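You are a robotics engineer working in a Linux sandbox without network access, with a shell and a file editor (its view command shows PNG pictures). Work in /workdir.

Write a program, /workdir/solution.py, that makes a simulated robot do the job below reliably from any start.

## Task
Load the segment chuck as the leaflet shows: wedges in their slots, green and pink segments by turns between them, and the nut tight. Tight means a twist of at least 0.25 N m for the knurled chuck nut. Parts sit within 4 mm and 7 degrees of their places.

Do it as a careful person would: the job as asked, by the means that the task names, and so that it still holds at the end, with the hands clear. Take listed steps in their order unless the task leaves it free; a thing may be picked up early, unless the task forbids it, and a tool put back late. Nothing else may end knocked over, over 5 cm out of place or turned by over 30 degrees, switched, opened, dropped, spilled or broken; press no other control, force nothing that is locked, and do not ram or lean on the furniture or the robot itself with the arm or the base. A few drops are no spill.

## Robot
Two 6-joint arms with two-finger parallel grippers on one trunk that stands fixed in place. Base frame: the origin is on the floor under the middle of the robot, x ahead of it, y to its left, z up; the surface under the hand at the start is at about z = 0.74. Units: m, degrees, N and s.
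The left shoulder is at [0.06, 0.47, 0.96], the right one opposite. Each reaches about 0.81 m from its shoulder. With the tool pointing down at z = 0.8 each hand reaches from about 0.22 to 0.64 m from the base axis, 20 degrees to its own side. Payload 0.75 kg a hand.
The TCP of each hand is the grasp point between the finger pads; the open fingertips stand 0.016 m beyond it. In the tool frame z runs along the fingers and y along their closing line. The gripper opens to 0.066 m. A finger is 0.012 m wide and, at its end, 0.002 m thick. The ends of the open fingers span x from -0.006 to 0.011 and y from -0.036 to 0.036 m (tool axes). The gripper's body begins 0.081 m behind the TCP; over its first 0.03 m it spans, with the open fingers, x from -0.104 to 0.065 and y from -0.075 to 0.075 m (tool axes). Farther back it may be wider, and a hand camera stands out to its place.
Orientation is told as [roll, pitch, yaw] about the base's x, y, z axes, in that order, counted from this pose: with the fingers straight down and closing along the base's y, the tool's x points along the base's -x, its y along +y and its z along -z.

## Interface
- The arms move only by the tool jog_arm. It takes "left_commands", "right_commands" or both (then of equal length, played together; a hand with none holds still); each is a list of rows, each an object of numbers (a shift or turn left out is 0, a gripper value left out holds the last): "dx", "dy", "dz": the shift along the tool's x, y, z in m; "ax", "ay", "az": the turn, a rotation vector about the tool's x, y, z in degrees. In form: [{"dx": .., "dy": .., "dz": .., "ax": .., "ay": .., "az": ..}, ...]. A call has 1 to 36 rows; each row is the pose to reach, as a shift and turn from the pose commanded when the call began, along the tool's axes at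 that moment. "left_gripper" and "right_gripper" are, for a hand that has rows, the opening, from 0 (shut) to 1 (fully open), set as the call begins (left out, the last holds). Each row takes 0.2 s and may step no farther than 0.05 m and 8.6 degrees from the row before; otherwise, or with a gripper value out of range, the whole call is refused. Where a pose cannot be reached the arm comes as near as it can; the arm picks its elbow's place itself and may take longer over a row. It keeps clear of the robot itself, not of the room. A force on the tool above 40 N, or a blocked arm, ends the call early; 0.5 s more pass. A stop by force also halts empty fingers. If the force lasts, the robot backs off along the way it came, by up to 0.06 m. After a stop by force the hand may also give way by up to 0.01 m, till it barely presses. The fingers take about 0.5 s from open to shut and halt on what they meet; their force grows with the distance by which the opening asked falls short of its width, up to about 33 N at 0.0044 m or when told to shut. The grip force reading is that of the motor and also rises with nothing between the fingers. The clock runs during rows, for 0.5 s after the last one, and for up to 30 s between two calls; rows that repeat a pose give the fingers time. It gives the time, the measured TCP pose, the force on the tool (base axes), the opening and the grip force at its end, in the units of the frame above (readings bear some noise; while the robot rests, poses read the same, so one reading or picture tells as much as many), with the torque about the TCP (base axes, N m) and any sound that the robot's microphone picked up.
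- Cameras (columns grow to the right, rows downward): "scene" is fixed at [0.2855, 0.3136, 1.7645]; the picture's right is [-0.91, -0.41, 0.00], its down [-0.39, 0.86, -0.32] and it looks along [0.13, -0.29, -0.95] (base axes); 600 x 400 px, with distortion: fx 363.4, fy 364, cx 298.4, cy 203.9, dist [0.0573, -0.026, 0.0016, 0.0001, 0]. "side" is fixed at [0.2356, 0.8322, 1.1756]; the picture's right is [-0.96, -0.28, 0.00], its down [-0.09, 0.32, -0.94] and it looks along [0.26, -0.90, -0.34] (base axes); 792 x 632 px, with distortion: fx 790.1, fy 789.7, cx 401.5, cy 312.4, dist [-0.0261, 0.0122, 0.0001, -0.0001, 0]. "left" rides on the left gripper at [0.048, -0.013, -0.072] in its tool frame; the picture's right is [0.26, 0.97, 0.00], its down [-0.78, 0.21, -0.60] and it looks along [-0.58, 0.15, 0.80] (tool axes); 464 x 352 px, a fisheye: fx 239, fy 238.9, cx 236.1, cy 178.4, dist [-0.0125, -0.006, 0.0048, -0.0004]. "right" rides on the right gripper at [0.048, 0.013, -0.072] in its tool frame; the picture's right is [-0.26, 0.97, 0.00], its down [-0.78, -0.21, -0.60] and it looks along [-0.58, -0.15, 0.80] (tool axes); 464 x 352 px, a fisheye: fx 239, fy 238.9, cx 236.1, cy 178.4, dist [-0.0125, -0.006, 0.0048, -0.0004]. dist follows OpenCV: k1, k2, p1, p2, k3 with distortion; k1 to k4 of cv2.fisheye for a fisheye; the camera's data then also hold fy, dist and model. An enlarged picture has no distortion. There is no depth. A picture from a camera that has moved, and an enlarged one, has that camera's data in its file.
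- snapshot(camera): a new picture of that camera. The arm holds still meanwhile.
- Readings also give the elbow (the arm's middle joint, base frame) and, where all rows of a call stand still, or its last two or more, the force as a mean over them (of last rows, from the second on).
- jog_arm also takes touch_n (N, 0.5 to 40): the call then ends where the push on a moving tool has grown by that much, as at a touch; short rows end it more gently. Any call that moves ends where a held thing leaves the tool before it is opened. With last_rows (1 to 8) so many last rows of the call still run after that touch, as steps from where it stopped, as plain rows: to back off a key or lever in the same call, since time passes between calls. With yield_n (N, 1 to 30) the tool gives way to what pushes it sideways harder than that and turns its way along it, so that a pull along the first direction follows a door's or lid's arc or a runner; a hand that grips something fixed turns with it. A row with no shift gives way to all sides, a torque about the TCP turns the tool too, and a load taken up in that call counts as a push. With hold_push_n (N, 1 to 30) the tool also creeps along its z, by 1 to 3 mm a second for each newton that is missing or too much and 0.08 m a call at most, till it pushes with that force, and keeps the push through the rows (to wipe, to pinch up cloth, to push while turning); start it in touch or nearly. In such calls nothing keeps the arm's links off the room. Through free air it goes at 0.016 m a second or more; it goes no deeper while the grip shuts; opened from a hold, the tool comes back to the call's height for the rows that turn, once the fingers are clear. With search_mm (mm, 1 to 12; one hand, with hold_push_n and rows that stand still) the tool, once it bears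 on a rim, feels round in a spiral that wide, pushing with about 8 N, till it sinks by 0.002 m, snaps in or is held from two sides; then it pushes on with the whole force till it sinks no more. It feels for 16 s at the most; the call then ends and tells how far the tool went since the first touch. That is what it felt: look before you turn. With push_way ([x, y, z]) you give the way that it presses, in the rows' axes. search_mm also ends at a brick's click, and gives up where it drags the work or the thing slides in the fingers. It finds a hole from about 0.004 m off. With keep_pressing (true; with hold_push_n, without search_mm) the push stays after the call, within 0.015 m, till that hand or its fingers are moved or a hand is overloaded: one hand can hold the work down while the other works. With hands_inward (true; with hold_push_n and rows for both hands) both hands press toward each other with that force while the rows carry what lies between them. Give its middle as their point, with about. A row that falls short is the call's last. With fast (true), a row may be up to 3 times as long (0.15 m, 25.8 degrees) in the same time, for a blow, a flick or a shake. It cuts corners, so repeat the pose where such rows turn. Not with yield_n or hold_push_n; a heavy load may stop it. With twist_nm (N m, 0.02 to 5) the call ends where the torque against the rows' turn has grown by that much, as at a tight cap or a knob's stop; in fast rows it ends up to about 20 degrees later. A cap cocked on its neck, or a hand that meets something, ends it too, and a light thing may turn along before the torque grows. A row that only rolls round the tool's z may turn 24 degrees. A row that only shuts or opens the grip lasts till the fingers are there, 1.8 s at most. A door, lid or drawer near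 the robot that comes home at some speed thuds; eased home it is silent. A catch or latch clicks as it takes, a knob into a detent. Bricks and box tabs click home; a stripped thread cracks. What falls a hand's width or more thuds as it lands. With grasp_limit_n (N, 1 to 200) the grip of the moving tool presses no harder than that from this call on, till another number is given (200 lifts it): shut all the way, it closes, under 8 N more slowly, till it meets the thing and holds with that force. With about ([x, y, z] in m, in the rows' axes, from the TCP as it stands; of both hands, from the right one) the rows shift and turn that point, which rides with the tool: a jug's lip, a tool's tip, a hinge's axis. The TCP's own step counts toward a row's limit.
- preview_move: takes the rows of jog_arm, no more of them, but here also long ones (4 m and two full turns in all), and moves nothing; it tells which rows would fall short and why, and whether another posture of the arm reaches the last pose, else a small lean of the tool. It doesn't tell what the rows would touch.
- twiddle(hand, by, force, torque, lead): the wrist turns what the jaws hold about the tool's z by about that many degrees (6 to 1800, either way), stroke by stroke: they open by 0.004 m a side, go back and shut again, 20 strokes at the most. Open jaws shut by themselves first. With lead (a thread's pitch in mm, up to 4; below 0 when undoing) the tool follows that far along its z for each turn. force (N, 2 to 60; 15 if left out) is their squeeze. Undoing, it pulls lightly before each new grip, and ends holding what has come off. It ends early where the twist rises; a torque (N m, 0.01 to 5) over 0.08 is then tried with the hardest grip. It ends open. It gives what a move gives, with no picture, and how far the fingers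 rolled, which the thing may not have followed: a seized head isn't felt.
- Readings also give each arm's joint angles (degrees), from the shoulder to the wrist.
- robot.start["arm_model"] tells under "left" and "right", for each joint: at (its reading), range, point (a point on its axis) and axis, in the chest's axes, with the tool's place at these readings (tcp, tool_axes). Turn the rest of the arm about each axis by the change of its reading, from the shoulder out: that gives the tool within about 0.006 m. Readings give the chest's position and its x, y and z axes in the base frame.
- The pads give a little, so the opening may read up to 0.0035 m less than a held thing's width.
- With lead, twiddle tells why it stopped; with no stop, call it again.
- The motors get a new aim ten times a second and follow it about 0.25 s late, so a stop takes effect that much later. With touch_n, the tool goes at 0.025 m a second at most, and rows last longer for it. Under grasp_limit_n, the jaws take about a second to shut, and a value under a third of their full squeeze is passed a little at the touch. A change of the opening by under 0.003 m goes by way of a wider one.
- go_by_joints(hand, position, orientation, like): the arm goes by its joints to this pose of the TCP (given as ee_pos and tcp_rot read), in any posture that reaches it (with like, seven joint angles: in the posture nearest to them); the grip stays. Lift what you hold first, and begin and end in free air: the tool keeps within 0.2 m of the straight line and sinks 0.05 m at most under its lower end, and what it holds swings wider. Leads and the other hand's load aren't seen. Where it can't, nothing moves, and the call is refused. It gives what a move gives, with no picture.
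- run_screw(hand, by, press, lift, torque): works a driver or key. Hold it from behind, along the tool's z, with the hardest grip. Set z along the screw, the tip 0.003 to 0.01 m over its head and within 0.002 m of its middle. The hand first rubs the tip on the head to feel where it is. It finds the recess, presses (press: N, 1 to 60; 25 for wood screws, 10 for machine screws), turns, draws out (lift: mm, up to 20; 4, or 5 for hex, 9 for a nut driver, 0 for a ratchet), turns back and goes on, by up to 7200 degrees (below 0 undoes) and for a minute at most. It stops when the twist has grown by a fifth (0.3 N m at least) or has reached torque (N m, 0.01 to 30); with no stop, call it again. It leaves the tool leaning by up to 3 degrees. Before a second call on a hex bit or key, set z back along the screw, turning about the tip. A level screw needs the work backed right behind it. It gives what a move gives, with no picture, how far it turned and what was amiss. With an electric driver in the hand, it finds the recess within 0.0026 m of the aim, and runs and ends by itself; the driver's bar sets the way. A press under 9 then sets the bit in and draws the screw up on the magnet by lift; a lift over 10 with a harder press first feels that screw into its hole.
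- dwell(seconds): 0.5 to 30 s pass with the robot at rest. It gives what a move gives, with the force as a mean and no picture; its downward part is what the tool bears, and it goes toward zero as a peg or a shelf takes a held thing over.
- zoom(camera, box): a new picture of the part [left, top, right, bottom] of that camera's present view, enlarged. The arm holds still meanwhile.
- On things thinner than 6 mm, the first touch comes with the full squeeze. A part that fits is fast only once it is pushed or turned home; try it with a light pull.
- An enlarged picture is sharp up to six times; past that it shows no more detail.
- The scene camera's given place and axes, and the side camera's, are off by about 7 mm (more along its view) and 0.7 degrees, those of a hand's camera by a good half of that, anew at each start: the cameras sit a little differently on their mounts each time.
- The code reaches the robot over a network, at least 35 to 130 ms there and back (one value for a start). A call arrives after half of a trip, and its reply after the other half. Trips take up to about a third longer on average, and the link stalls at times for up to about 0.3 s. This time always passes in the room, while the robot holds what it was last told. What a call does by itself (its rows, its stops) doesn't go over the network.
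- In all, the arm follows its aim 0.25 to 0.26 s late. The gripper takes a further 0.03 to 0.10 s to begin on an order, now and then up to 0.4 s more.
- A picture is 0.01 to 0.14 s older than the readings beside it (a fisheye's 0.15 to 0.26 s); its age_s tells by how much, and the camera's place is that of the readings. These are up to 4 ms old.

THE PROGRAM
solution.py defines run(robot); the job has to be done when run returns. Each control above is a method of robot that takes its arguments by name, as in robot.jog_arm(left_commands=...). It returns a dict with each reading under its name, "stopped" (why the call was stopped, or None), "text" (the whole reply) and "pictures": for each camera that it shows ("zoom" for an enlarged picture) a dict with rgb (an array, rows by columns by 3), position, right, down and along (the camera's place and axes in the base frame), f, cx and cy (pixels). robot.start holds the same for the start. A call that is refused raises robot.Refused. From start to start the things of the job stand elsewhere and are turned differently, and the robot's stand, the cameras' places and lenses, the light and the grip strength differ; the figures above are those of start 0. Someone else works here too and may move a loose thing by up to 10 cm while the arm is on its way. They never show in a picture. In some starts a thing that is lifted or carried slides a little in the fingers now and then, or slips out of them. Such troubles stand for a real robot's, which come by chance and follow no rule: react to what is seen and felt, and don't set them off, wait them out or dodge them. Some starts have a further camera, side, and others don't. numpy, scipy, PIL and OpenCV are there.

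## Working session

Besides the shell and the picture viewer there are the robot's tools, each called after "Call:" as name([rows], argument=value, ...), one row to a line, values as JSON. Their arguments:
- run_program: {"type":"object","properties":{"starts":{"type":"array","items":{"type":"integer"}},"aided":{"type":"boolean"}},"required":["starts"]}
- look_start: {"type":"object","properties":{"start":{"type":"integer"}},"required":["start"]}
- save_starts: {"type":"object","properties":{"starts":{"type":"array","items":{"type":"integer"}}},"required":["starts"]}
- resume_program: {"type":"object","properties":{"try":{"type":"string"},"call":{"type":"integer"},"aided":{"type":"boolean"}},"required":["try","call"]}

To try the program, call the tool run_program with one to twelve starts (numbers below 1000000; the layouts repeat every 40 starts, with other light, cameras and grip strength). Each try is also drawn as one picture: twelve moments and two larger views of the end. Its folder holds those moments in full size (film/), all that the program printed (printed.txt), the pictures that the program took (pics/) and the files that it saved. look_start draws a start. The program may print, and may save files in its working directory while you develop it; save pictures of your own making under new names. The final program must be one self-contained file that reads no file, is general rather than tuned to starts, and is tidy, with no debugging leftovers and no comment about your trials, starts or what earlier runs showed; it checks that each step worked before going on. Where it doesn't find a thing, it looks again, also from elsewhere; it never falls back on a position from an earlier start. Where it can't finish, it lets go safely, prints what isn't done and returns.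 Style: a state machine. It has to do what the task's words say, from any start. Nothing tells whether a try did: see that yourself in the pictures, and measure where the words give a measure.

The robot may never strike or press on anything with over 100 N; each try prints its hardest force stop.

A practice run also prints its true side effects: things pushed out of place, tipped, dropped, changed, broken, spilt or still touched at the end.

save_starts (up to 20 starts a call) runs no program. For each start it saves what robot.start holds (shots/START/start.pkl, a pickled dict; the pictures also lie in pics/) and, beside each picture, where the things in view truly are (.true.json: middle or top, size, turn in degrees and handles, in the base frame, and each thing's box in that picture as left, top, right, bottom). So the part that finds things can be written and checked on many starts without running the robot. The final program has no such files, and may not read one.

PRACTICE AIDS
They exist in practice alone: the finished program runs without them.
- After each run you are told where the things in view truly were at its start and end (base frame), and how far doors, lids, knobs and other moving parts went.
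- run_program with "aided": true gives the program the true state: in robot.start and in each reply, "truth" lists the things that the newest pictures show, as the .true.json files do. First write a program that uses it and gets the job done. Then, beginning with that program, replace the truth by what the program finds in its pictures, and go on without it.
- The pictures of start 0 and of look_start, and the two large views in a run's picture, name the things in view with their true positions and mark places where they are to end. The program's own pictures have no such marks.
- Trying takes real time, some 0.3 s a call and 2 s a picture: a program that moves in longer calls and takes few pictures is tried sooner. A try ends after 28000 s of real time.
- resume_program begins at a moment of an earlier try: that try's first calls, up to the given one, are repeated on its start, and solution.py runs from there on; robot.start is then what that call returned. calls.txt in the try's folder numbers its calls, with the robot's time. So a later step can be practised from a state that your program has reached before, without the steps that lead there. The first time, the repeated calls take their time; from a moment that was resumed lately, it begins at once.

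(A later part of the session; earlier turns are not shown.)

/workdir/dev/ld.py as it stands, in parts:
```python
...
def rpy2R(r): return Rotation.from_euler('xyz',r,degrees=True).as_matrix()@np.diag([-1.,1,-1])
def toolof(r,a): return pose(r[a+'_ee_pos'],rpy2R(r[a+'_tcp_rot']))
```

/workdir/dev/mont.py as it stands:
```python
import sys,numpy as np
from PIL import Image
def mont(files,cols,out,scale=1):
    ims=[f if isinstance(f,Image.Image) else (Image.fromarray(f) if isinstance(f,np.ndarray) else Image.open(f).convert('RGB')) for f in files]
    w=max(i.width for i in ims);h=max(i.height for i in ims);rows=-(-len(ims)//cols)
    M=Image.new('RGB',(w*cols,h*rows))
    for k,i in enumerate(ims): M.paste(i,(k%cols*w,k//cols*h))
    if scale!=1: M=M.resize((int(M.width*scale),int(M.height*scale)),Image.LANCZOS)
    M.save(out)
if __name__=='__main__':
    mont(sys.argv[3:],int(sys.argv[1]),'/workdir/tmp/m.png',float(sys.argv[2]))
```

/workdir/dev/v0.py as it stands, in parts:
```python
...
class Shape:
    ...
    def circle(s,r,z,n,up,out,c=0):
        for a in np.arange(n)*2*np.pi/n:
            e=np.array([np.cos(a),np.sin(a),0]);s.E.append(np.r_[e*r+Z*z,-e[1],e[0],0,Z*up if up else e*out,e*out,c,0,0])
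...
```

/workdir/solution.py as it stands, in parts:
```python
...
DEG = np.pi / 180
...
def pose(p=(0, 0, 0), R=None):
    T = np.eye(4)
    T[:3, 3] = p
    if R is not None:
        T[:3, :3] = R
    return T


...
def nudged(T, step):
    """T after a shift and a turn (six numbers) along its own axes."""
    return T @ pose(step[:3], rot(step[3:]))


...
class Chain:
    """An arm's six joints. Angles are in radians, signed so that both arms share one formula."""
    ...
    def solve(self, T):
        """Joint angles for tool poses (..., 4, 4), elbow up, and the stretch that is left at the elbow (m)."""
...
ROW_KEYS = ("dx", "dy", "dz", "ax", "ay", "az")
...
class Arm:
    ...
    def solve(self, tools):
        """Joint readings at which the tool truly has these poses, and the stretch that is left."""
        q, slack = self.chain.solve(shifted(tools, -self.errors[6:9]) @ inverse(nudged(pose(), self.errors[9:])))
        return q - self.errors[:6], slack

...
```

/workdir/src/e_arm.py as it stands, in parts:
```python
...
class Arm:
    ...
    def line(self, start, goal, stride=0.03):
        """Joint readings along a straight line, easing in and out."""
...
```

```bash
cd /workdir && ls runs && cut -c1-230 runs/007_start53/out.txt | head -110
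```

```text
003_start0
004_start17
005_start1
005_start10
006_start16
006_start24
006_start28
006_start6
007_start40
007_start41
007_start53
007_start63
== survey t=0 c0 
    mv c1 29r to [228.2 637.5 275.5] err [-1.7 -2.4 -4.5] dq [ 96.7 -38.5  37.8  -0.   -0.5  51.5] eq [ 0.21 -0.03  0.9  -0.4  -0.26  0.37] F [-1.6, -2.6, -1.4] g 65.9
    mv c2 23r to [ 229.2 -641.1  334.5] err [-0.7 -1.  -4.2] dq [-105.1  -34.    37.4    0.1   -4.6  -59.8] eq [-0.69  0.46  0.43  0.49 -0.19 -0.86] F [-1.0, 2.4, -2.6] g 66.2
  chuck [0.435, 0.004, 0.787] 168.0
== calibrate t=11.9 c12 
    mv c13 2r to [ 229.4 -637.8  336.7] err [-0.5  2.3  2.2] dq [ 0.7 -0.5  0.4 -0.5 -0.6  0.9] eq [ 0.31 -0.68  0.12 -0.01  0.06  0.61] F [1.6, -1.2, 1.9] g 66.2
    mv c14 25r to [375.3  83.9 270. ] err [ 3.   2.  -5.5] dq [-96.4  51.3 -64.4   0.4  12.5  -0.4] eq [ 0.17  0.9  -0.45  0.6   0.54  0.16] F [-4.2, 4.3, -1.8] g 65.9
  look 1 c15 l  cam [ 6.3 -0.6 -4.6 -0.1 -3.8  3.8] ch0.81/815 gr0.98/134 pi0.88/151 pi0.29/140 0.4s
    mv c16 2r to [ 229.3 -641.8  334.8] err [-0.6 -1.7 -1.9] dq [-0.3  0.7 -0.6  0.   0.4 -0.6] eq [-0.38  0.59 -0.11 -0.    0.22 -0.18] F [-1.5, 2.8, -2.6] g 66.2
    mv c17 13r to [338.4  30.6 274. ] err [-0.5 -1.   0.6] dq [ -6.7   6.7 -11.5   0.1   4.2 -46.9] eq [-0.21  0.17 -0.41  0.26  0.18  0.01] F [-2.3, 4.3, -1.5] g 65.9
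  look 2 c18 l  cam [ 0.6  2.8  0.6  0.3 -0.6  0.9] ch0.85/817 pi0.86/195 we0.98/103 0.2s
    mv c19 2r to [ 230.  -638.   336.5] err [0.1 2.1 1.7] dq [ 0.4 -0.6  0.5  0.  -0.6  0.2] eq [ 0.37 -0.84  0.35 -0.   -0.41  0.07] F [0.5, -1.6, 1.3] g 66.2
    mv c20 18r to [429.4 105.4 274.7] err [ 1.1  1.1 -0. ] dq [12.8 -1.3  2.2 -0.2 -1.1 81.7] eq [ 0.39 -0.17  0.31 -0.57 -0.29 -0.16] F [-3.9, 2.0, -1.9] g 65.9
  look 3 c21 l  cam [ 1.4  0.4 -0.1  0.2 -0.2  0.4] ch0.85/810 gr0.99/134 gr0.96/45 0.2s
    mv c23 31r to [230.5 640.  277. ] err [ 0.2  0.5 -2.9] dq [ 90.1 -58.2  74.    0.6 -15.8 -40.5] eq [ 0.75  0.5   0.16 -0.84 -0.17  0.86] F [-1.2, -2.7, -1.8] g 65.9
    mv c24 25r to [375.5 -74.2 331.1] err [ 2.5  0.2 -5.4] dq [ 96.3  59.4 -77.5   0.   19.   -0.1] eq [-0.32  2.11 -2.73  0.31  1.91 -0.35] F [-4.2, -6.2, -2.6] g 66.2
  look 4 c25 r  cam [-4.5  6.1 -4.9  2.3 -0.1 -1.4] ch0.84/825 0.2s
    mv c26 12r to [429.6 -96.7 335.6] err [ 2.6  1.3 -0.9] dq [ -5.7   3.9  -7.4   0.2  -0.2 -39.5] eq [-0.08 -0.25  0.68 -0.06 -1.18  0.35] F [2.2, 2.4, 1.2] g 66.2
  look 5 c27 r  cam [1.  0.5 0.2 0.6 0.  0.2] ch0.84/857 0.1s
    mv c28 18r to [334.3 -27.5 335.4] err [-3.6 -0.4  0.2] dq [12.9  0.3 -0.6 -0.3  0.9 82.1] eq [ 0.35  0.13 -0.29 -0.1   0.81 -0.3 ] F [-2.8, -4.8, -2.6] g 66.2
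  look 6 c29 r  cam [-0.4  1.2  0.6  0.   0.1 -0. ] ch0.87/835 0.1s
== plan t=51.0 c29 
== take t=51.0 c29 ('right', 'chuck', array([0.43, 0.  ]), None, 'lean', 16, 'w', 0.012, 'cost', np.float64(0.5))
    mv c30 25r to [418.  -29.7 330.5] err [ 3.1 -2.  -5.2] dq [-11.2   0.8   0.1  12.2 -13.   97.2] eq [-0.45 -0.99  2.97  0.13 -1.75 -0.32] F [-3.5, -2.2, -2.6] g 66.2
  look 7 c32 r  cam [ 0.2  0.8  2.  -0.4  0.2  0.1] ch0.86/729 0.1s
    mv c33 13r to [431.9  -3.5 122.7] err [-3.4 -1.9  4.2] dq [  0.7   5.4  31.1   1.  -36.   -7.6] eq [ 0.15 -1.24  1.52 -0.06 -0.36 -0.21] F [-1.4, -0.9, 1.3] g 29.9
  look 8 c34 r  cam [-0.9 -2.4  3.2 -0.3  0.3 -0.2] ch0.86/535 we0.91/56 we0.94/120 we0.91/126 0.2s
    mv c35 2r to [436.8  -2.1 119.8] err [1.4 0.4 1.7] dq [-0.3  0.8 -1.3  0.2  0.6  0.4] eq [-0.11  0.31 -0.92  0.03  0.71  0.37] F [-4.0, -5.5, 0.4] g 29.9
    mv c36 2r to [433.9  -1.6 113.9] err [-1.5  0.9 -4.1] dq [ 0.1 -0.3  0.9 -0.  -0.7 -0.4] eq [ 0.3   0.33  0.11 -0.41 -0.3   0.18] F [5.5, 5.2, -1.3] g 29.9
    mv c37 3r to [438.1  -3.1 120.7] err [ 2.8 -0.6  2.7] dq [-0.3 -0.3 -0.1  0.4  0.3 -0.2] eq [-0.36 -0.03 -0.37  0.38  0.19 -0.52] F [0.8, 0.1, -1.4] g 29.9
    mv c38 3r to [433.5  -1.3 116.4] err [-1.9  1.1 -1.6] dq [ 0.4  0.   0.4 -0.4 -0.2  0.5] eq [ 0.28 -0.05  0.39 -0.18 -0.43  0.17] F [-0.4, 0.4, 1.4] g 29.9
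    mv c39 2r to [436.4  -3.1 120.3] err [ 1.1 -0.6  2.3] dq [-0.3  0.1 -0.4  0.2  0.4 -0.2] eq [-0.06 -0.02 -0.45 -0.24  0.52  0.24] F [-5.4, -4.7, 0.0] g 29.9
    mv c40 2r to [434.   -1.4 117.6] err [-1.4  1.1 -0.5] dq [ 0.1  0.   0.5  0.2 -0.5 -0.2] eq [ 0.04 -0.07  0.3   0.44 -0.31 -0.01] F [0.0, -0.3, 0.7] g 29.9
    mv c41 9r to [436.7  -4.7  64.1] err [ 1.4 -2.3  1.1] dq [-0.   4.2  2.7  0.4 -6.7 -1.8] eq [-0.26 -0.24  0.24  0.01  0.11 -0.13] F [0.3, 0.3, 1.3] g 29.9
    mv c42 3r to [434.2   0.7  60.3] err [-1.2  3.2  0.6] dq [ 0.3  0.5 -0.2 -0.  -0.5  0. ] eq [ 0.25  0.06 -0.16  0.18 -0.29  0.11] F [-3.2, -3.7, 0.6] g 29.9
    mv c43 2r to [435.5  -5.8  57.5] err [ 0.2 -3.3 -2.2] dq [-0.2 -0.1  0.2 -0.2  0.3 -0.1] eq [-0.18  0.05  0.27 -0.21  0.24  0.01] F [2.9, 2.4, -2.0] g 29.9
    mv c44 3r to [435.7   0.8  61.7] err [0.4 3.2 2. ] dq [ 0.2 -0.  -0.3  0.2 -0.2 -0. ] eq [ 0.26  0.01 -0.37 -0.23 -0.28 -0.26] F [-0.5, -0.4, -1.4] g 29.9
    mv c45 3r to [436.4  -5.1  59.3] err [ 1.  -2.6 -0.4] dq [-0.3 -0.   0.4  0.2  0.3  0.3] eq [-0.3  -0.08  0.22  0.15  0.16  0.12] F [2.9, 4.3, -1.4] g 29.9
    mv c46 2r to [434.4  -0.   59.5] err [-1.   2.4 -0.2] dq [ 0.3  0.1 -0.2 -0.2 -0.2 -0.1] eq [ 0.22  0.25 -0.44  0.02  0.08  0.09] F [-4.2, -4.9, 1.1] g 29.9
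== drag t=80.6 c47 
    mv c48 8r to [427.3  -7.3  60. ] err [21.6 -7.3  0.2] dq [ 2.4 -4.3  8.5  0.1 -4.6  1.4] eq [-2.    0.37 -0.51 -0.   -1.64  0.02] F [17.9, 15.1, -7.4] g 11.4
    mv c49 10r to [402.2 -18.3  60.6] err [ 48.1 -25.5   0.9] dq [ 7.  -5.2 10.1 -0.4 -3.9  4.2] eq [-5.06  0.02 -0.07 -1.43 -1.89  0.17] F [20.9, 7.7, -5.7] g 11.7
    mv c50 10r to [360.3  -8.3  60.8] err [ 62.6 -33.7   1.2] dq [11.7 -2.5  4.9 -0.  -1.6  6.8] eq [-6.86 -0.32  0.33 -2.35 -0.91  0.49] F [19.4, -1.1, -2.3] g 11.7
    mv c53 5r to [360.6  -9.1  66.7] err [0.7 0.7 0.3] dq [ 0.  -0.6 -0.1 -0.1  0.8  0.2] eq [-0.02 -0.03  0.07  0.06 -0.38 -0.14] F [1.9, 1.9, -2.0] g 29.6
    mv c54 8r to [359.7  -9.8 136.9] err [-0.9 -0.8  0.1] dq [ 0.  -6.3 -3.4 -1.3  9.6  1.9] eq [ 0.08 -0.07  0.04 -0.22  0.28  0.3 ] F [1.1, 1.0, -1.3] g 29.6
== survey t=94.1 c54 
    mv c56 37r to [ 231.3 -638.5  274.5] err [ 1.5  1.5 -6.2] dq [-101.4  -54.6   40.7   -7.8   28.3 -145.4] eq [-0.48  0.69  0.63  1.21 -0.56 -0.57] F [-1.3, 2.3, -0.2] g 29.6
  chuck [0.36, -0.005, 0.787] 166.0
== plan t=102.7 c57 
== take t=102.7 c57 ('right', 'wedge', array([ 0.45, -0.28]), ('slot', 1), 'lean', 0, 'w', np.float64(0.022), 'cost', np.float64(0.9))
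    mv c59 37r to [ 447.4 -283.3  270.1] err [-1.6 -0.3 -4.3] dq [  72.4   34.2  -38.6   -1.2    3.6 -102.5] eq [ 0.37  0.45  0.2  -0.68  0.34 -0.11] F [-3.1, -2.0, -0.9] g 29.6
  look 9 c61 r  cam [-0.3 -0.2 -0.1 -0.   0.  -0.4] we0.97/103 we0.94/120 we0.90/83 we0.91/93 we0.93/116 co0.93/129 nu0.94/129 0.3s
    mv c62 13r to [ 448.9 -282.9   54.7] err [0.2 0.7 0.7] dq [ -0.4  15.9  20.1   0.7 -36.8   0.5] eq [-0.01  0.03 -0.25  0.24  0.32  0.05] F [0.8, 0.2, 1.7] g 39.7
  look 10 c63 r  cam [-3.  -4.9  1.  -0.4  0.7 -0.2] ch0.82/424 we0.93/120 we0.92/77 we0.90/93 we0.90/76 co0.94/106 nu0.86/73 0.2s
    mv c64 3r to [ 449.1 -282.8   54.2] err [-0.1  0.7  0.1] dq [ 0.6 -0.9  1.  -1.  -0.8  1.3] eq [ 0.14 -0.13  0.23 -0.14 -0.4   0.18] F [3.7, 1.1, -1.3] g 39.7
    mv c65 6r to [ 448.3 -285.    36.8] err [-0.9 -1.5 -1.3] dq [-0.2  2.2  0.   0.1 -1.9 -0.2] eq [-0.27 -0.06  0.45  0.4  -0.44 -0.49] F [0.1, -0.2, 0.6] g 39.7
    mv c66 2r to [ 450.1 -281.7   37.4] err [0.9 1.9 2.4] dq [ 0.2  0.5 -0.4 -0.4  0.   0.4] eq [ 0.21 -0.15 -0.33 -0.1   0.35  0.37] F [-2.6, -1.7, 0.8] g 39.7
    mv c67 2r to [ 449.  -284.2   33.1] err [-0.3 -0.6 -1.9] dq [-0.2  0.2  0.3  0.1 -0.3 -0.4] eq [-0.12  0.17  0.15  0.17 -0.33 -0.13] F [1.3, 0.2, 1.8] g 39.7
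    mv c68 2r to [ 449.7 -282.    36.8] err [0.5 1.6 1.8] dq [ 0.1 -0.2 -0.2 -0.2  0.3  0.1] eq [ 0.26 -0.12 -0.25 -0.26  0.29  0.05] F [-0.7, -0.2, -2.3] g 39.7
    mv c69 2r to [ 448.5 -285.9   33.5] err [-0.7 -2.3 -1.5] dq [-0.3  0.1  0.2  0.3 -0.3 -0.1] eq [-0.29  0.01  0.37  0.13 -0.3  -0.15] F [0.8, -0.1, 1.0] g 39.7
    mv c70 2r to [ 449.8 -282.7   35.4] err [0.6 1.  0.4] dq [ 0.3  0.  -0.4 -0.1  0.3  0.1] eq [ 0.22  0.22 -0.52 -0.4   0.61  0.24] F [-1.6, -1.5, 0.6] g 39.7
    mv c72 7r to [ 448.  -281.    58.7] err [-1.9  1.3 -2. ] dq [ 0.  -3.1 -0.5  0.1  3.6 -0.1] eq [ 0.09  0.13  0.27  0.5  -0.31 -0.3 ] F [0.7, 1.0, -5.5] g 22.0
  look 11 c73 r load 0.89 [ 0.   1.4  0.9 -0.1 -0.8  0.1] cam [ 0.1 -1.3  0.7 -0.1  0.1 -0.2] ch0.80/319 we0.94/120 we0.98/26 we0.87/53 co0.91/129 nu0.86/129 0.2s
== seat t=129.8 c73 
    mv c74 27r to [319.4 -54.9  97.4] err [ 3.  -4.3 -4. ] dq [ 32.5   5.1 -18.9   0.8  13.4 116.5] eq [-0.23  0.39  0.15 -0.89  0.11  0.42] F [-2.1, -3.7, -2.5] g 22.0
  look 12 c75 r load 0.90 [ 0.2 -0.3  0.6 -0.3  0.1  0.1] cam [-1.4 -2.9 -0.3 -0.2  0.6  0.1] ch0.76/350 we0.94/120 gr0.97/65 we0.96/40 we0.98/72 we0.96/42 0.2s
    mv c76 5r to [314.3 -51.7  76.4] err [-1.1 -0.5 -1.8] dq [ 0.5  2.   0.3  0.2 -2.8  0. ] eq [ 0.01  0.12  0.18  0.21 -0.11  0.35] F [0.9, -0.7, -1.3] g 22.0
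    mv c77 2r to [315.7 -51.3  77.9] err [ 0.3 -0.1 -0.2] dq [-0.  -0.1 -0.1 -0.2  0.  -0.4] eq [ 0.03  0.1  -0.13 -0.17  0.14 -0.61] F [-0.1, 1.0, -5.1] g 22.0
    mv c78 2r to [317.8 -52.3  78.3] err [ 2.4 -1.   0.2] dq [-0.  -0.1  0.1  0.2 -0.2  0.6] eq [-0.33 -0.05  0.05  0.07 -0.17  0.  ] F [1.1, 3.5, -4.9] g 22.0
    mv c79 2r to [314.  -49.5  78.1] err [-1.4  1.7 -0. ] dq [ 0.3  0.  -0.  -0.1  0.2 -0. ] eq [ 0.27  0.   -0.   -0.09 -0.23  0.2 ] F [-0.9, -1.2, -2.0] g 22.0
    mv c80 2r to [316.5 -51.9  78.7] err [ 1.1 -0.7  0.6] dq [-0.3 -0.   0.   0.1  0.2 -0.2] eq [-0.12 -0.   -0.14 -0.1   0.23 -0.08] F [-1.3, -1.8, -1.9] g 22.0
  look 13 c81 r load 0.90 [ 0.1 -0.  -0.  -0.1 -0.2  0.1] cam [-0.4 -0.9  0.4 -0.1  0.1 -0.1] ch0.76/330 we0.94/120 gr0.98/58 we0.95/55 co0.95/29 0.2s
    mv c82 2r to [313.4 -51.8  76.6] err [-2.  -0.6 -1.5] dq [ 0.2 -0.1  0.1 -0.1 -0.3  0.5] eq [ 0.24  0.    0.33 -0.23 -0.14  0.09] F [1.2, 3.7, -4.2] g 22.0
    mv c83 2r to [317.3 -51.1  79.8] err [1.9 0.1 1.6] dq [-0.2 -0.  -0.3  0.2  0.1 -0.1] eq [-0.28 -0.04 -0.28  0.27  0.2  -0.1 ] F [-0.7, -0.8, -5.2] g 22.0
    mv c84 2r to [313.5 -50.7  77.9] err [-1.9  0.5 -0.2] dq [ 0.3  0.   0.3 -0.3 -0.2  0.1] eq [ 0.16 -0.06  0.16  0.18 -0.09  0.  ] F [0.7, 0.4, -1.2] g 22.0
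    mv c85 2r to [317.3 -51.4  79.4] err [ 1.9 -0.3  1.2] dq [-0.2  0.1 -0.1 -0.2  0.1 -0. ] eq [-0.23  0.04 -0.34  0.05  0.34  0.19] F [-2.5, -1.8, -1.3] g 22.0
    mv c86 2r to [312.1 -50.4  75.5] err [-3.3  0.7 -2.7] dq [ 0.2 -0.   0.3 -0.  -0.4 -0.2] eq [ 0.42  0.02  0.56 -0.11 -0.7  -0.08] F [2.1, 4.5, -4.7] g 22.0
    mv c87 5r to [317.6 -52.3  72.5] err [ 2.2 -1.1  1. ] dq [-0.4  0.6 -0.3  0.1 -0.2  0.1] eq [-0.35 -0.04 -0.14  0.16  0.22  0.12] F [0.5, -0.3, -1.5] g 22.0
    mv c88 5r to [314.4 -50.2  68.9] err [-1.   1.   1.4] dq [ 0.3  0.4  0.3 -0.2 -0.8 -0.1] eq [ 0.3  -0.17  0.01 -0.38  0.02 -0.04] F [-0.1, 0.7, -1.2] g 22.0
    mv c89 5r to [317.1 -53.1  63.4] err [ 1.8 -1.9 -0.1] dq [-0.3  0.6  0.1  0.4 -0.6  0. ] eq [-0.32 -0.01  0.04  0.07  0.13  0.09] F [-1.7, -0.8, -1.2] g 22.0
    mv c90 5r to [315.2 -49.9  61.9] err [-0.1  1.3  2.3] dq [ 0.3  0.4  0.1 -0.1 -0.7 -0.1] eq [ 0.15 -0.23 -0.09 -0.18  0.04 -0.3 ] F [0.4, -1.6, 2.5] g 22.0
    mv c91 5r to [315.5 -50.   56.3] err [0.2 1.1 0.8] dq [-0.2  0.6  0.2  0.2 -0.6  0.3] eq [ 0.02  0.02 -0.21  0.1   0.06 -0.09] F [-0.7, 0.2, -1.8] g 22.0
    mv c92 5r to [315.9 -50.2  52.1] err [ 0.4 -0.2  0.6] dq [ 0.   0.5  0.1 -0.  -0.6  0. ] eq [-0.05 -0.05 -0.03  0.    0.08  0.04] F [-0.4, -0.1, 2.7] g 22.0
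    mv c93 5r to [316.3 -49.8  51.8] err [0.4 0.4 4.2] dq [ 0.   0.5  0.1 -0.  -0.6  0. ] eq [-0.03 -0.49 -0.02  0.06  0.29 -0.08] F [-1.9, -2.0, 8.1] g 21.9
    mv c94 5r to [316.4 -49.8  51.7] err [0.1 0.  8.2] dq [ 0.   0.9  0.2 -0.  -1.   0. ] eq [-0.01 -0.87 -0.17  0.01  1.04 -0.02] F [-4.6, -7.5, 14.1] g 21.9
('slot', 1) left 1.2
    mv c97 5r to [317.3 -47.2  59.8] err [0.9 2.6 1.8] dq [ 0.  -0.6 -0.1  0.   0.8 -0. ] eq [ 0.03  0.01 -0.41  0.11 -0.04 -0.24] F [0.1, 0.6, -3.3] g 32.9
    mv c98 5r to [317.6 -47.5  90. ] err [ 0.1 -0.4  0.1] dq [ 0.  -2.9 -1.1  0.   4.  -0. ] eq [ 0.03 -0.09  0.15 -0.17 -0.13  0.05] F [0.8, 0.7, -2.7] g 32.9
  look 14 c99 r  cam [-0.  -0.9  0.1 -0.1  0.1  0. ] ch0.77/432 we0.83/92 we0.94/120 gr0.94/134 we0.97/53 0.2s
== plan t=166.9 c99 
== take t=166.9 c99 ('right', 'wedge', array([ 0.31, -0.18]), ('slot', 2), 'lean', 0, 'w', np.float64(0.022), 'cost', np.float64(1.0))
    mv c100 13r to [ 318.  -180.    92.2] err [-0.9  0.1  1.7] dq [-10.5 -15.9  28.1   0.4 -10.5  29.1] eq [-0.21 -0.39  0.24  0.78 -0.06 -0.65] F [1.0, 3.3, -2.0] g 32.9
  look 15 c102 r  cam [-0.9 -1.2  1.4 -0.1  0.1 -0.1] ch0.92/87 we0.92/74 we0.94/120 we0.76/120 we0.91/42 co0.93/129 nu0.95/100 0.2s
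    mv c103 6r to [ 317.2 -178.8   53.1] err [-1.1  0.5 -1.3] dq [ 0.4  5.2  0.6 -0.3 -5.3  1.2] eq [ 0.29  0.03  0.28 -0.32 -0.52 -0.02] F [0.3, 0.6, 1.1] g 39.8
  look 16 c104 r  cam [-0.2 -0.5  0.1 -0.   0.  -0. ] ch0.92/35 we0.91/27 we0.94/120 we0.84/120 co0.92/118 nu0.88/90 0.2s
    mv c105 2r to [ 319.6 -178.3   54.5] err [1.4 0.6 0.2] dq [-0.3 -0.  -0.4  0.5  0.5 -1. ] eq [ 0.11  0.34 -0.69 -0.53  0.75  0.95] F [-2.5, -2.0, 1.2] g 39.8
    mv c106 2r to [ 318.1 -180.    55.6] err [-0.1 -1.1  1.3] dq [-0.1 -0.3  0.7  0.5 -0.8 -1. ] eq [-0.34 -0.53  0.62  0.68 -0.58 -0.39] F [2.2, 2.7, -1.7] g 39.8
    mv c107 2r to [ 317.2 -178.8   53.4] err [-1.1  0.2 -0.8] dq [ 0.3  0.5 -0.6 -0.7  0.5  0.4] eq [ 0.31  0.17 -0.09 -0.48  0.2   0.14] F [-3.1, -2.3, 1.3] g 39.8
    mv c108 2r to [ 318.4 -179.2   54.1] err [ 0.1 -0.2 -0.1] dq [-0.3 -0.2  0.1  0.5 -0.2 -0.1] eq [-0.1   0.01  0.01  0.16 -0.01 -0.13] F [2.6, 2.6, -1.5] g 39.8
    mv c109 5r to [ 317.4 -179.8   37.5] err [-0.8 -0.8 -0.7] dq [ 0.1  2.2  0.3 -0.1 -2.5  0.1] eq [-0.01  0.12 -0.01  0.08  0.26  0.2 ] F [0.5, -1.1, 0.8] g 39.8
    mv c110 2r to [ 317.5 -177.4   35.7] err [-0.8  1.6  0.6] dq [ 0.   0.3  0.1 -0.1 -0.8 -0.2] eq [ 0.27 -0.2   0.22 -0.06 -0.49 -0.53] F [0.2, -0.3, 2.0] g 39.8
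    mv c111 2r to [ 320.6 -179.    36.3] err [ 2.4 -0.1  1.1] dq [-0.3  0.2 -0.2  0.1  0.5  0.5] eq [-0.27  0.1  -0.53 -0.04  0.59  0.55] F [-2.3, -2.5, 1.4] g 39.8
    mv c112 2r to [ 316.8 -178.9   34.7] err [-1.4  0.1 -0.5] dq [ 0.3 -0.1  0.5  0.  -0.6 -0.5] eq [ 0.04 -0.06  0.25  0.36 -0.22 -0.46] F [3.3, 2.2, -1.5] g 39.8
    mv c113 2r to [ 319.4 -178.9   34.7] err [ 1.2  0.  -0.4] dq [-0.   0.1 -0.2 -0.4  0.2  0.5] eq [-0.06  0.12 -0.1  -0.2  -0.11 -0.02] F [-1.8, -2.4, 1.3] g 39.8
    mv c114 2r to [ 316.6 -178.4   35.4] err [-1.6  0.6  0.3] dq [ 0.1 -0.1  0.1  0.2  0.1  0. ] eq [ 0.24 -0.1   0.1   0.01  0.04  0.13] F [2.6, 2.1, -1.3] g 39.8
    mv c116 7r to [ 316.2 -179.5   59.3] err [ 0.1 -1.1 -1.4] dq [ 0.  -3.5 -0.5 -0.   3.9  0. ] eq [-0.02  0.21 -0.02 -0.26  0.09  0.11] F [-0.3, 0.5, -5.9] g 21.3
  look 17 c117 r load 0.83 [-0.5  0.8  1.2  0.3  1.  -0.2] cam [-0.4 -0.4  0.6  0.1  0.1 -0.1] ch0.91/78 we0.88/55 we0.94/120 co0.94/120 nu0.88/109 0.2s
== seat t=190.9 c117 
    mv c118 26r to [380.1 -71.6  97. ] err [ 0.8 -0.5 -3.1] dq [  2.8  15.2 -36.9  -0.5  21.8  83.1] eq [-0.1   0.41 -0.12 -0.01 -0.08 -0.3 ] F [-1.9, -2.2, -1.6] g 21.3
  look 18 c119 r load 0.80 [ 0.  -0.1 -0.   0.1  0.2 -0.2] cam [-0.5 -1.   1.4 -0.3  0.1 -0.2] ch0.85/292 we0.83/100 we0.89/101 0.2s
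```

```bash
cd /workdir && for s in 40 41 53 63; do stat -c '%y %n' runs/007_start$s/solution.py runs/007_start$s/looks/001.pkl runs/007_start$s/log.pkl runs/007_start$s/film.png | cut -c12-19,36-; done; stat -c '%y %n' solution.py; du -sh runs; cd dev; cat > joints.py <<'E'
from ld import *
def calls(run):
    L=pickle.load(open(f'/workdir/runs/{run}/log.pkl','rb'));st=L[0][2];out={a:[] for a in('left','right')}
    ch={a:Chain(st['arm_model'][a],st['chest position']) for a in out}
    cmd={a:pose(st[a+'_ee_pos'],rpy2R([0,0,0])) for a in out};tl={a:0 for a in out};tprev=0
    for i,(n,k,r) in enumerate(L):
        if n!='jog_arm': continue
        for a in out:
            if a+'_commands' in k:
                rows=[nudged(cmd[a],np.array([w[x] for x in ROW_KEYS])*np.r_[1,1,1,DEG,DEG,DEG]) for w in k[a+'_commands']]
                cmd[a]=rows[-1]
                out[a].append(dict(i=i,t=r['t'],t0=tprev,qc=ch[a].solve(np.array(rows))[0]/DEG,q=ch[a].solve(toolof(r,a))[0]/DEG,grip=k.get(a+'_gripper'),F=r[a+'_force'],qr=np.delete(r[a+'_joint angles'],2)*ch[a].signs,cmd=rows[-1],tool=toolof(r,a)))
        tprev=r['t']
    return out
if __name__=='__main__':
    C=calls('007_start53')['right']
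    for p,c in zip(C,C[1:]):
        if c['i']<48 or 64<c['i']<72 or 77<c['i']<92: print(c['i'],len(c['qc']),f"{c['t']-p['t']:.1f}",'dc',c['qc'][-1]-p['qc'][-1],'dq',c['q']-p['q'],'e',c['qc'][-1]-c['q'],c['grip'] or '')
E
python3 joints.py
```

```text
06:31:34 runs/007_start40/solution.py
06:32:00 runs/007_start40/looks/001.pkl
07:05:53 runs/007_start40/log.pkl
00:00:00 runs/007_start40/film.png
06:31:35 runs/007_start41/solution.py
06:32:00 runs/007_start41/looks/001.pkl
07:44:07 runs/007_start41/log.pkl
00:00:00 runs/007_start41/film.png
06:31:35 runs/007_start53/solution.py
06:32:00 runs/007_start53/looks/001.pkl
07:10:36 runs/007_start53/log.pkl
00:00:00 runs/007_start53/film.png
06:31:35 runs/007_start63/solution.py
06:31:58 runs/007_start63/looks/001.pkl
06:58:09 runs/007_start63/log.pkl
00:00:00 runs/007_start63/film.png
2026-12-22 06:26:41.397411990 +0000 solution.py
1.1G	runs
13 2 1.5 dc [ 1.46 -1.98  1.34 -0.52 -0.59  1.48] dq [ 1.   -1.19  0.53 -0.5  -0.55  1.47] e [ 0.28 -1.31  1.65 -0.22 -1.46  0.3 ] 
16 2 7.2 dc [-1.03  2.19 -1.51  0.    0.74 -1.17] dq [-0.69  1.29 -0.67  0.    0.58 -0.79] e [-0.05 -0.41  0.81 -0.23 -1.3  -0.07] 
19 2 4.5 dc [ 1.13 -2.1   1.44 -0.02 -0.96  0.77] dq [ 0.76 -1.45  0.84  0.   -0.99  0.26] e [ 0.32 -1.05  1.41 -0.25 -1.28  0.44] 
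24 26 17.8 dc [ 95.94  60.12 -77.24   0.59  18.83  -0.9 ] dq [ 95.95  61.51 -80.19   0.32  20.88  -0.42] e [ 0.3  -2.45  4.37  0.02 -3.34 -0.04] 
26 13 3.6 dc [ -6.53   2.8   -5.16   0.3   -1.73 -39.52] dq [ -5.81   3.67  -6.72   0.13  -1.42 -39.12] e [-0.42 -3.32  5.93  0.19 -3.65 -0.44] 
28 19 4.5 dc [13.77  0.11 -0.2  -0.72  1.05 82.82] dq [13.24  0.42 -0.84 -0.43  1.67 81.81] e [ 0.12 -3.63  6.57 -0.1  -4.27  0.58] 
30 26 7.3 dc [-12.08   0.56   0.55  12.57 -13.54  96.21] dq [-11.66  -0.23   3.1   12.34 -14.78  96.9 ] e [-0.31 -2.85  4.02  0.13 -3.04 -0.11] 
31 2 1.1 dc [0. 0. 0. 0. 0. 0.] dq [-0.    0.12 -0.14  0.03 -0.22  0.1 ] e [-0.3  -2.97  4.16  0.1  -2.82 -0.21] 0.45454545454545453
33 14 3.6 dc [  1.44   7.36  28.4    0.88 -34.64  -7.77] dq [  0.84   4.16  32.62   0.93 -36.39  -7.85] e [ 0.29  0.23 -0.05  0.05 -1.07 -0.12] 
35 3 1.4 dc [-1.07  0.8  -2.26  0.5   1.    0.93] dq [-0.45  1.12 -2.25  0.24  1.33  0.74] e [-0.32 -0.09 -0.06  0.32 -1.4   0.06] 
36 3 1.2 dc [ 0.84 -1.8   1.93 -0.33 -1.14 -0.93] dq [ 0.41  0.04  1.03 -0.46 -1.02 -0.19] e [ 0.1  -1.93  0.84  0.45 -1.52 -0.67] 
37 4 1.3 dc [-1.02 -0.36 -0.96  0.72  0.65 -0.2 ] dq [-0.66 -0.36 -0.48  0.79  0.49 -0.7 ] e [-0.27 -1.92  0.37  0.39 -1.36 -0.17] 
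38 4 1.4 dc [ 1.09  1.63  1.12 -0.69 -0.48  1.13] dq [ 0.64 -0.    0.77 -0.56 -0.63  0.7 ] e [ 0.18 -0.29  0.72  0.26 -1.21  0.26] 
39 3 1.2 dc [-1.    0.01 -1.27  0.47  0.79 -0.75] dq [-0.33  0.04 -0.84 -0.07  0.95  0.07] e [-0.48 -0.32  0.28  0.8  -1.38 -0.56] 
40 3 1.1 dc [ 0.79  0.06  1.31  0.22 -0.87 -0.24] dq [ 0.11 -0.05  0.75  0.68 -0.84 -0.25] e [ 0.2  -0.21  0.84  0.35 -1.41 -0.54] 
41 9 2.4 dc [-0.74  4.41  2.39  0.43 -6.53 -1.82] dq [-0.3   3.99  2.98  0.43 -6.59 -1.97] e [-0.23  0.21  0.25  0.35 -1.34 -0.39] 
42 4 1.4 dc [ 0.99  0.55 -1.12 -0.03 -0.45  0.61] dq [ 0.52  0.6  -0.32  0.18 -0.76  0.15] e [ 0.23  0.16 -0.56  0.14 -1.04  0.08] 
43 3 1.1 dc [-0.97 -1.54  1.15 -0.45  0.64 -0.67] dq [-0.43 -0.01  0.42 -0.4   0.54 -0.09] e [-0.3  -1.38  0.17  0.08 -0.93 -0.5 ] 
44 4 1.4 dc [ 0.9  -0.05 -1.17  0.47 -0.64 -0.01] dq [ 0.44 -0.04 -0.64 -0.02 -0.52 -0.27] e [ 0.16 -1.38 -0.36  0.57 -1.05 -0.24] 
45 4 1.4 dc [-0.97  0.01  1.31  0.25  0.65  0.8 ] dq [-0.56 -0.08  0.59  0.37  0.44  0.38] e [-0.26 -1.3   0.36  0.44 -0.84  0.18] 
46 3 1.1 dc [ 1.02  1.6  -1.25 -0.47 -0.5  -0.66] dq [ 0.52  0.33 -0.65 -0.13 -0.08 -0.03] e [ 0.24 -0.03 -0.23  0.11 -1.25 -0.44] 
47 2 1.2 dc [0. 0. 0. 0. 0. 0.] dq [-0.03  0.06 -0.1  -0.21 -0.16  0.  ] e [ 0.27 -0.1  -0.13  0.32 -1.09 -0.45] 
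65 6 1.7 dc [-0.86  3.7  -0.07  0.44 -1.82 -0.8 ] dq [-0.43  2.12  0.48  0.54 -2.32 -0.7 ] e [-0.19  0.53  0.05 -0.11 -0.92  0.28] 
66 3 1.2 dc [ 0.95  0.48 -1.39 -0.67  0.43  0.97] dq [ 0.45  0.33 -0.77 -0.47  0.38  0.78] e [ 0.31  0.69 -0.57 -0.31 -0.87  0.47] 
67 3 1.2 dc [-0.94  0.18  1.25  0.41 -0.73 -0.97] dq [-0.34  0.34  0.47  0.29 -0.68 -0.53] e [-0.29  0.52  0.2  -0.19 -0.92  0.04] 
68 3 1.1 dc [ 0.83 -1.66 -1.06 -0.46  0.69  0.67] dq [ 0.37 -0.28 -0.41 -0.42  0.63  0.16] e [ 0.17 -0.85 -0.45 -0.22 -0.86  0.55] 
69 3 1.2 dc [-0.98  1.63  1.14  0.58 -0.65 -0.66] dq [-0.55  0.13  0.62  0.4  -0.59 -0.23] e [-0.26  0.65  0.07 -0.04 -0.92  0.12] 
70 3 1.2 dc [ 0.99 -0.   -1.32 -0.42  0.69  0.69] dq [ 0.5   0.22 -0.9  -0.52  0.91  0.37] e [ 0.23  0.43 -0.35  0.06 -1.14  0.44] 
71 2 1.2 dc [-0.  0.  0.  0.  0. -0.] dq [ 0.02  0.07 -0.16 -0.03  0.19  0.04] e [ 0.21  0.36 -0.19  0.09 -1.33  0.4 ] 
78 3 1.2 dc [-0.74 -0.1   1.09  0.49 -0.55  1.14] dq [-0.36 -0.15  0.2   0.24 -0.32  0.6 ] e [-0.14 -1.54  0.03  0.16 -1.1   0.63] 
79 3 1.2 dc [ 1.05  1.53 -1.04 -0.37  0.58  0.01] dq [ 0.61  0.05 -0.04 -0.15 -0.08  0.19] e [ 0.3  -0.06 -0.97 -0.06 -0.44  0.45] 
80 3 1.1 dc [-0.99 -0.    0.01  0.4   0.21 -0.78] dq [-0.39 -0.01 -0.13 -0.01  0.45 -0.28] e [-0.31 -0.05 -0.83  0.35 -0.68 -0.04] 
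82 3 1.4 dc [ 0.89 -1.58  1.12 -0.35 -0.7   1.06] dq [ 0.42 -0.09  0.48 -0.28 -0.43  0.57] e [ 0.17 -1.55 -0.19  0.29 -0.95  0.44] 
83 3 1.2 dc [-0.97 -0.01 -1.22  0.54  0.49 -0.68] dq [-0.53 -0.05 -0.6   0.5   0.32 -0.2 ] e [-0.27 -1.51 -0.82  0.32 -0.78 -0.03] 
84 3 1.2 dc [ 1.01  1.55  1.14 -0.56 -0.55  0.65] dq [ 0.44 -0.02  0.46 -0.08 -0.31  0.09] e [ 0.3   0.07 -0.14 -0.15 -1.02  0.54] 
85 3 1.1 dc [-0.88  0.02 -1.07 -0.15  0.45 -0.01] dq [-0.38  0.09 -0.48 -0.12  0.42  0.18] e [-0.2  -0.   -0.72 -0.17 -0.98  0.35] 
86 3 1.2 dc [ 0.94 -1.52  1.34 -0.06 -0.77 -0.75] dq [ 0.64 -0.02  0.91 -0.16 -1.05 -0.28] e [ 0.11 -1.5  -0.29 -0.08 -0.7  -0.12] 
87 5 1.6 dc [-1.13  2.12 -0.35  0.44 -0.18  0.61] dq [-0.76  0.59 -0.44  0.28 -0.01  0.19] e [-0.26  0.04 -0.2   0.09 -0.87  0.3 ] 
88 5 1.5 dc [ 1.06  0.45  0.27 -0.46 -0.76 -0.67] dq [ 0.64  0.27  0.3  -0.53 -0.75 -0.16] e [ 0.16  0.21 -0.23  0.16 -0.88 -0.21] 
89 5 1.6 dc [-1.01  0.58  0.1   0.7  -0.56  0.57] dq [-0.62  0.57  0.17  0.46 -0.43  0.13] e [-0.23  0.23 -0.3   0.4  -1.    0.24] 
90 5 1.6 dc [ 1.04  0.42  0.04 -0.38 -0.66 -0.65] dq [ 0.47  0.19 -0.   -0.25 -0.64 -0.39] e [ 0.34  0.46 -0.25  0.26 -1.03 -0.01] 
91 5 1.5 dc [-0.71  0.42  0.1   0.31 -0.52  0.54] dq [-0.13  0.66 -0.01  0.28 -0.52  0.21] e [-0.25  0.22 -0.14  0.29 -1.03  0.33] 
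```

```bash
cd /workdir/dev; cat > t.py <<'E'
from joints import *
im=np.full((4*230,6*230,3),255,np.uint8)
for r,s in enumerate((40,41,53,63)):
  for a,col in (('right',(200,0,0)),('left',(0,0,220))):
    C=calls(f'007_start{s}')[a];out=[]
    for j in range(6):
        rev=[];same=[]
        for o,p,c in zip(C,C[1:],C[2:]):
            if max(len(p['qc']),len(c['qc']))>4 or c['grip'] is not None or p['grip'] is not None or c['q'][2]<32 or abs(np.array(c['F'])).max()>9: continue
            d0=p['q'][j]-o['q'][j];d1=c['q'][j]-p['q'][j];c0=p['qc'][-1][j]-o['qc'][-1][j];c1=c['qc'][-1][j]-p['qc'][-1][j]
            if abs(d0)>.12 and d0*c0>0:
                sg=np.sign(d0)
                cv2.circle(im,(int(j*230+140+c1*sg*55),int(r*230+115-d1*sg*80)),1,col,-1)
                if c1*sg<-.1 and d1*sg<-.12: rev.append(abs(c1-d1)/2)
        out.append(f'{np.median(rev):.2f}±{np.std(rev):.2f}({len(rev)})' if rev else '-')
        cv2.line(im,(j*230+140,r*230+10),(j*230+140,r*230+220),(0,0,0));cv2.line(im,(j*230+10,r*230+115),(j*230+220,r*230+115),(0,0,0))
    print(s,a,out)
cv2.imwrite('../tmp/m.png',im)
E
python3 t.py
```

```text
40 right ['0.24±0.06(269)', '0.65±0.15(47)', '0.30±0.17(200)', '0.08±0.06(150)', '0.11±0.09(220)', '0.20±0.09(180)']
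40 left ['0.29±0.05(61)', '0.76±0.12(17)', '0.28±0.17(69)', '0.08±0.06(44)', '0.10±0.10(71)', '0.21±0.08(49)']
41 right ['0.25±0.05(283)', '0.69±0.14(47)', '0.30±0.16(226)', '0.09±0.08(159)', '0.12±0.09(206)', '0.19±0.11(125)']
41 left ['0.22±0.06(534)', '0.73±0.09(76)', '0.37±0.15(301)', '0.08±0.06(274)', '0.09±0.08(376)', '0.19±0.09(317)']
53 right ['0.24±0.05(427)', '0.72±0.09(42)', '0.28±0.14(376)', '0.07±0.06(268)', '0.11±0.09(350)', '0.18±0.08(284)']
53 left ['0.24±0.05(50)', '0.70±0.07(13)', '0.32±0.17(33)', '0.09±0.05(21)', '0.12±0.10(41)', '0.21±0.06(31)']
63 right ['0.24±0.06(286)', '0.68±0.12(57)', '0.24±0.17(173)', '0.11±0.06(139)', '0.12±0.13(188)', '0.23±0.09(148)']
63 left ['-', '-', '-', '-', '-', '-']
```

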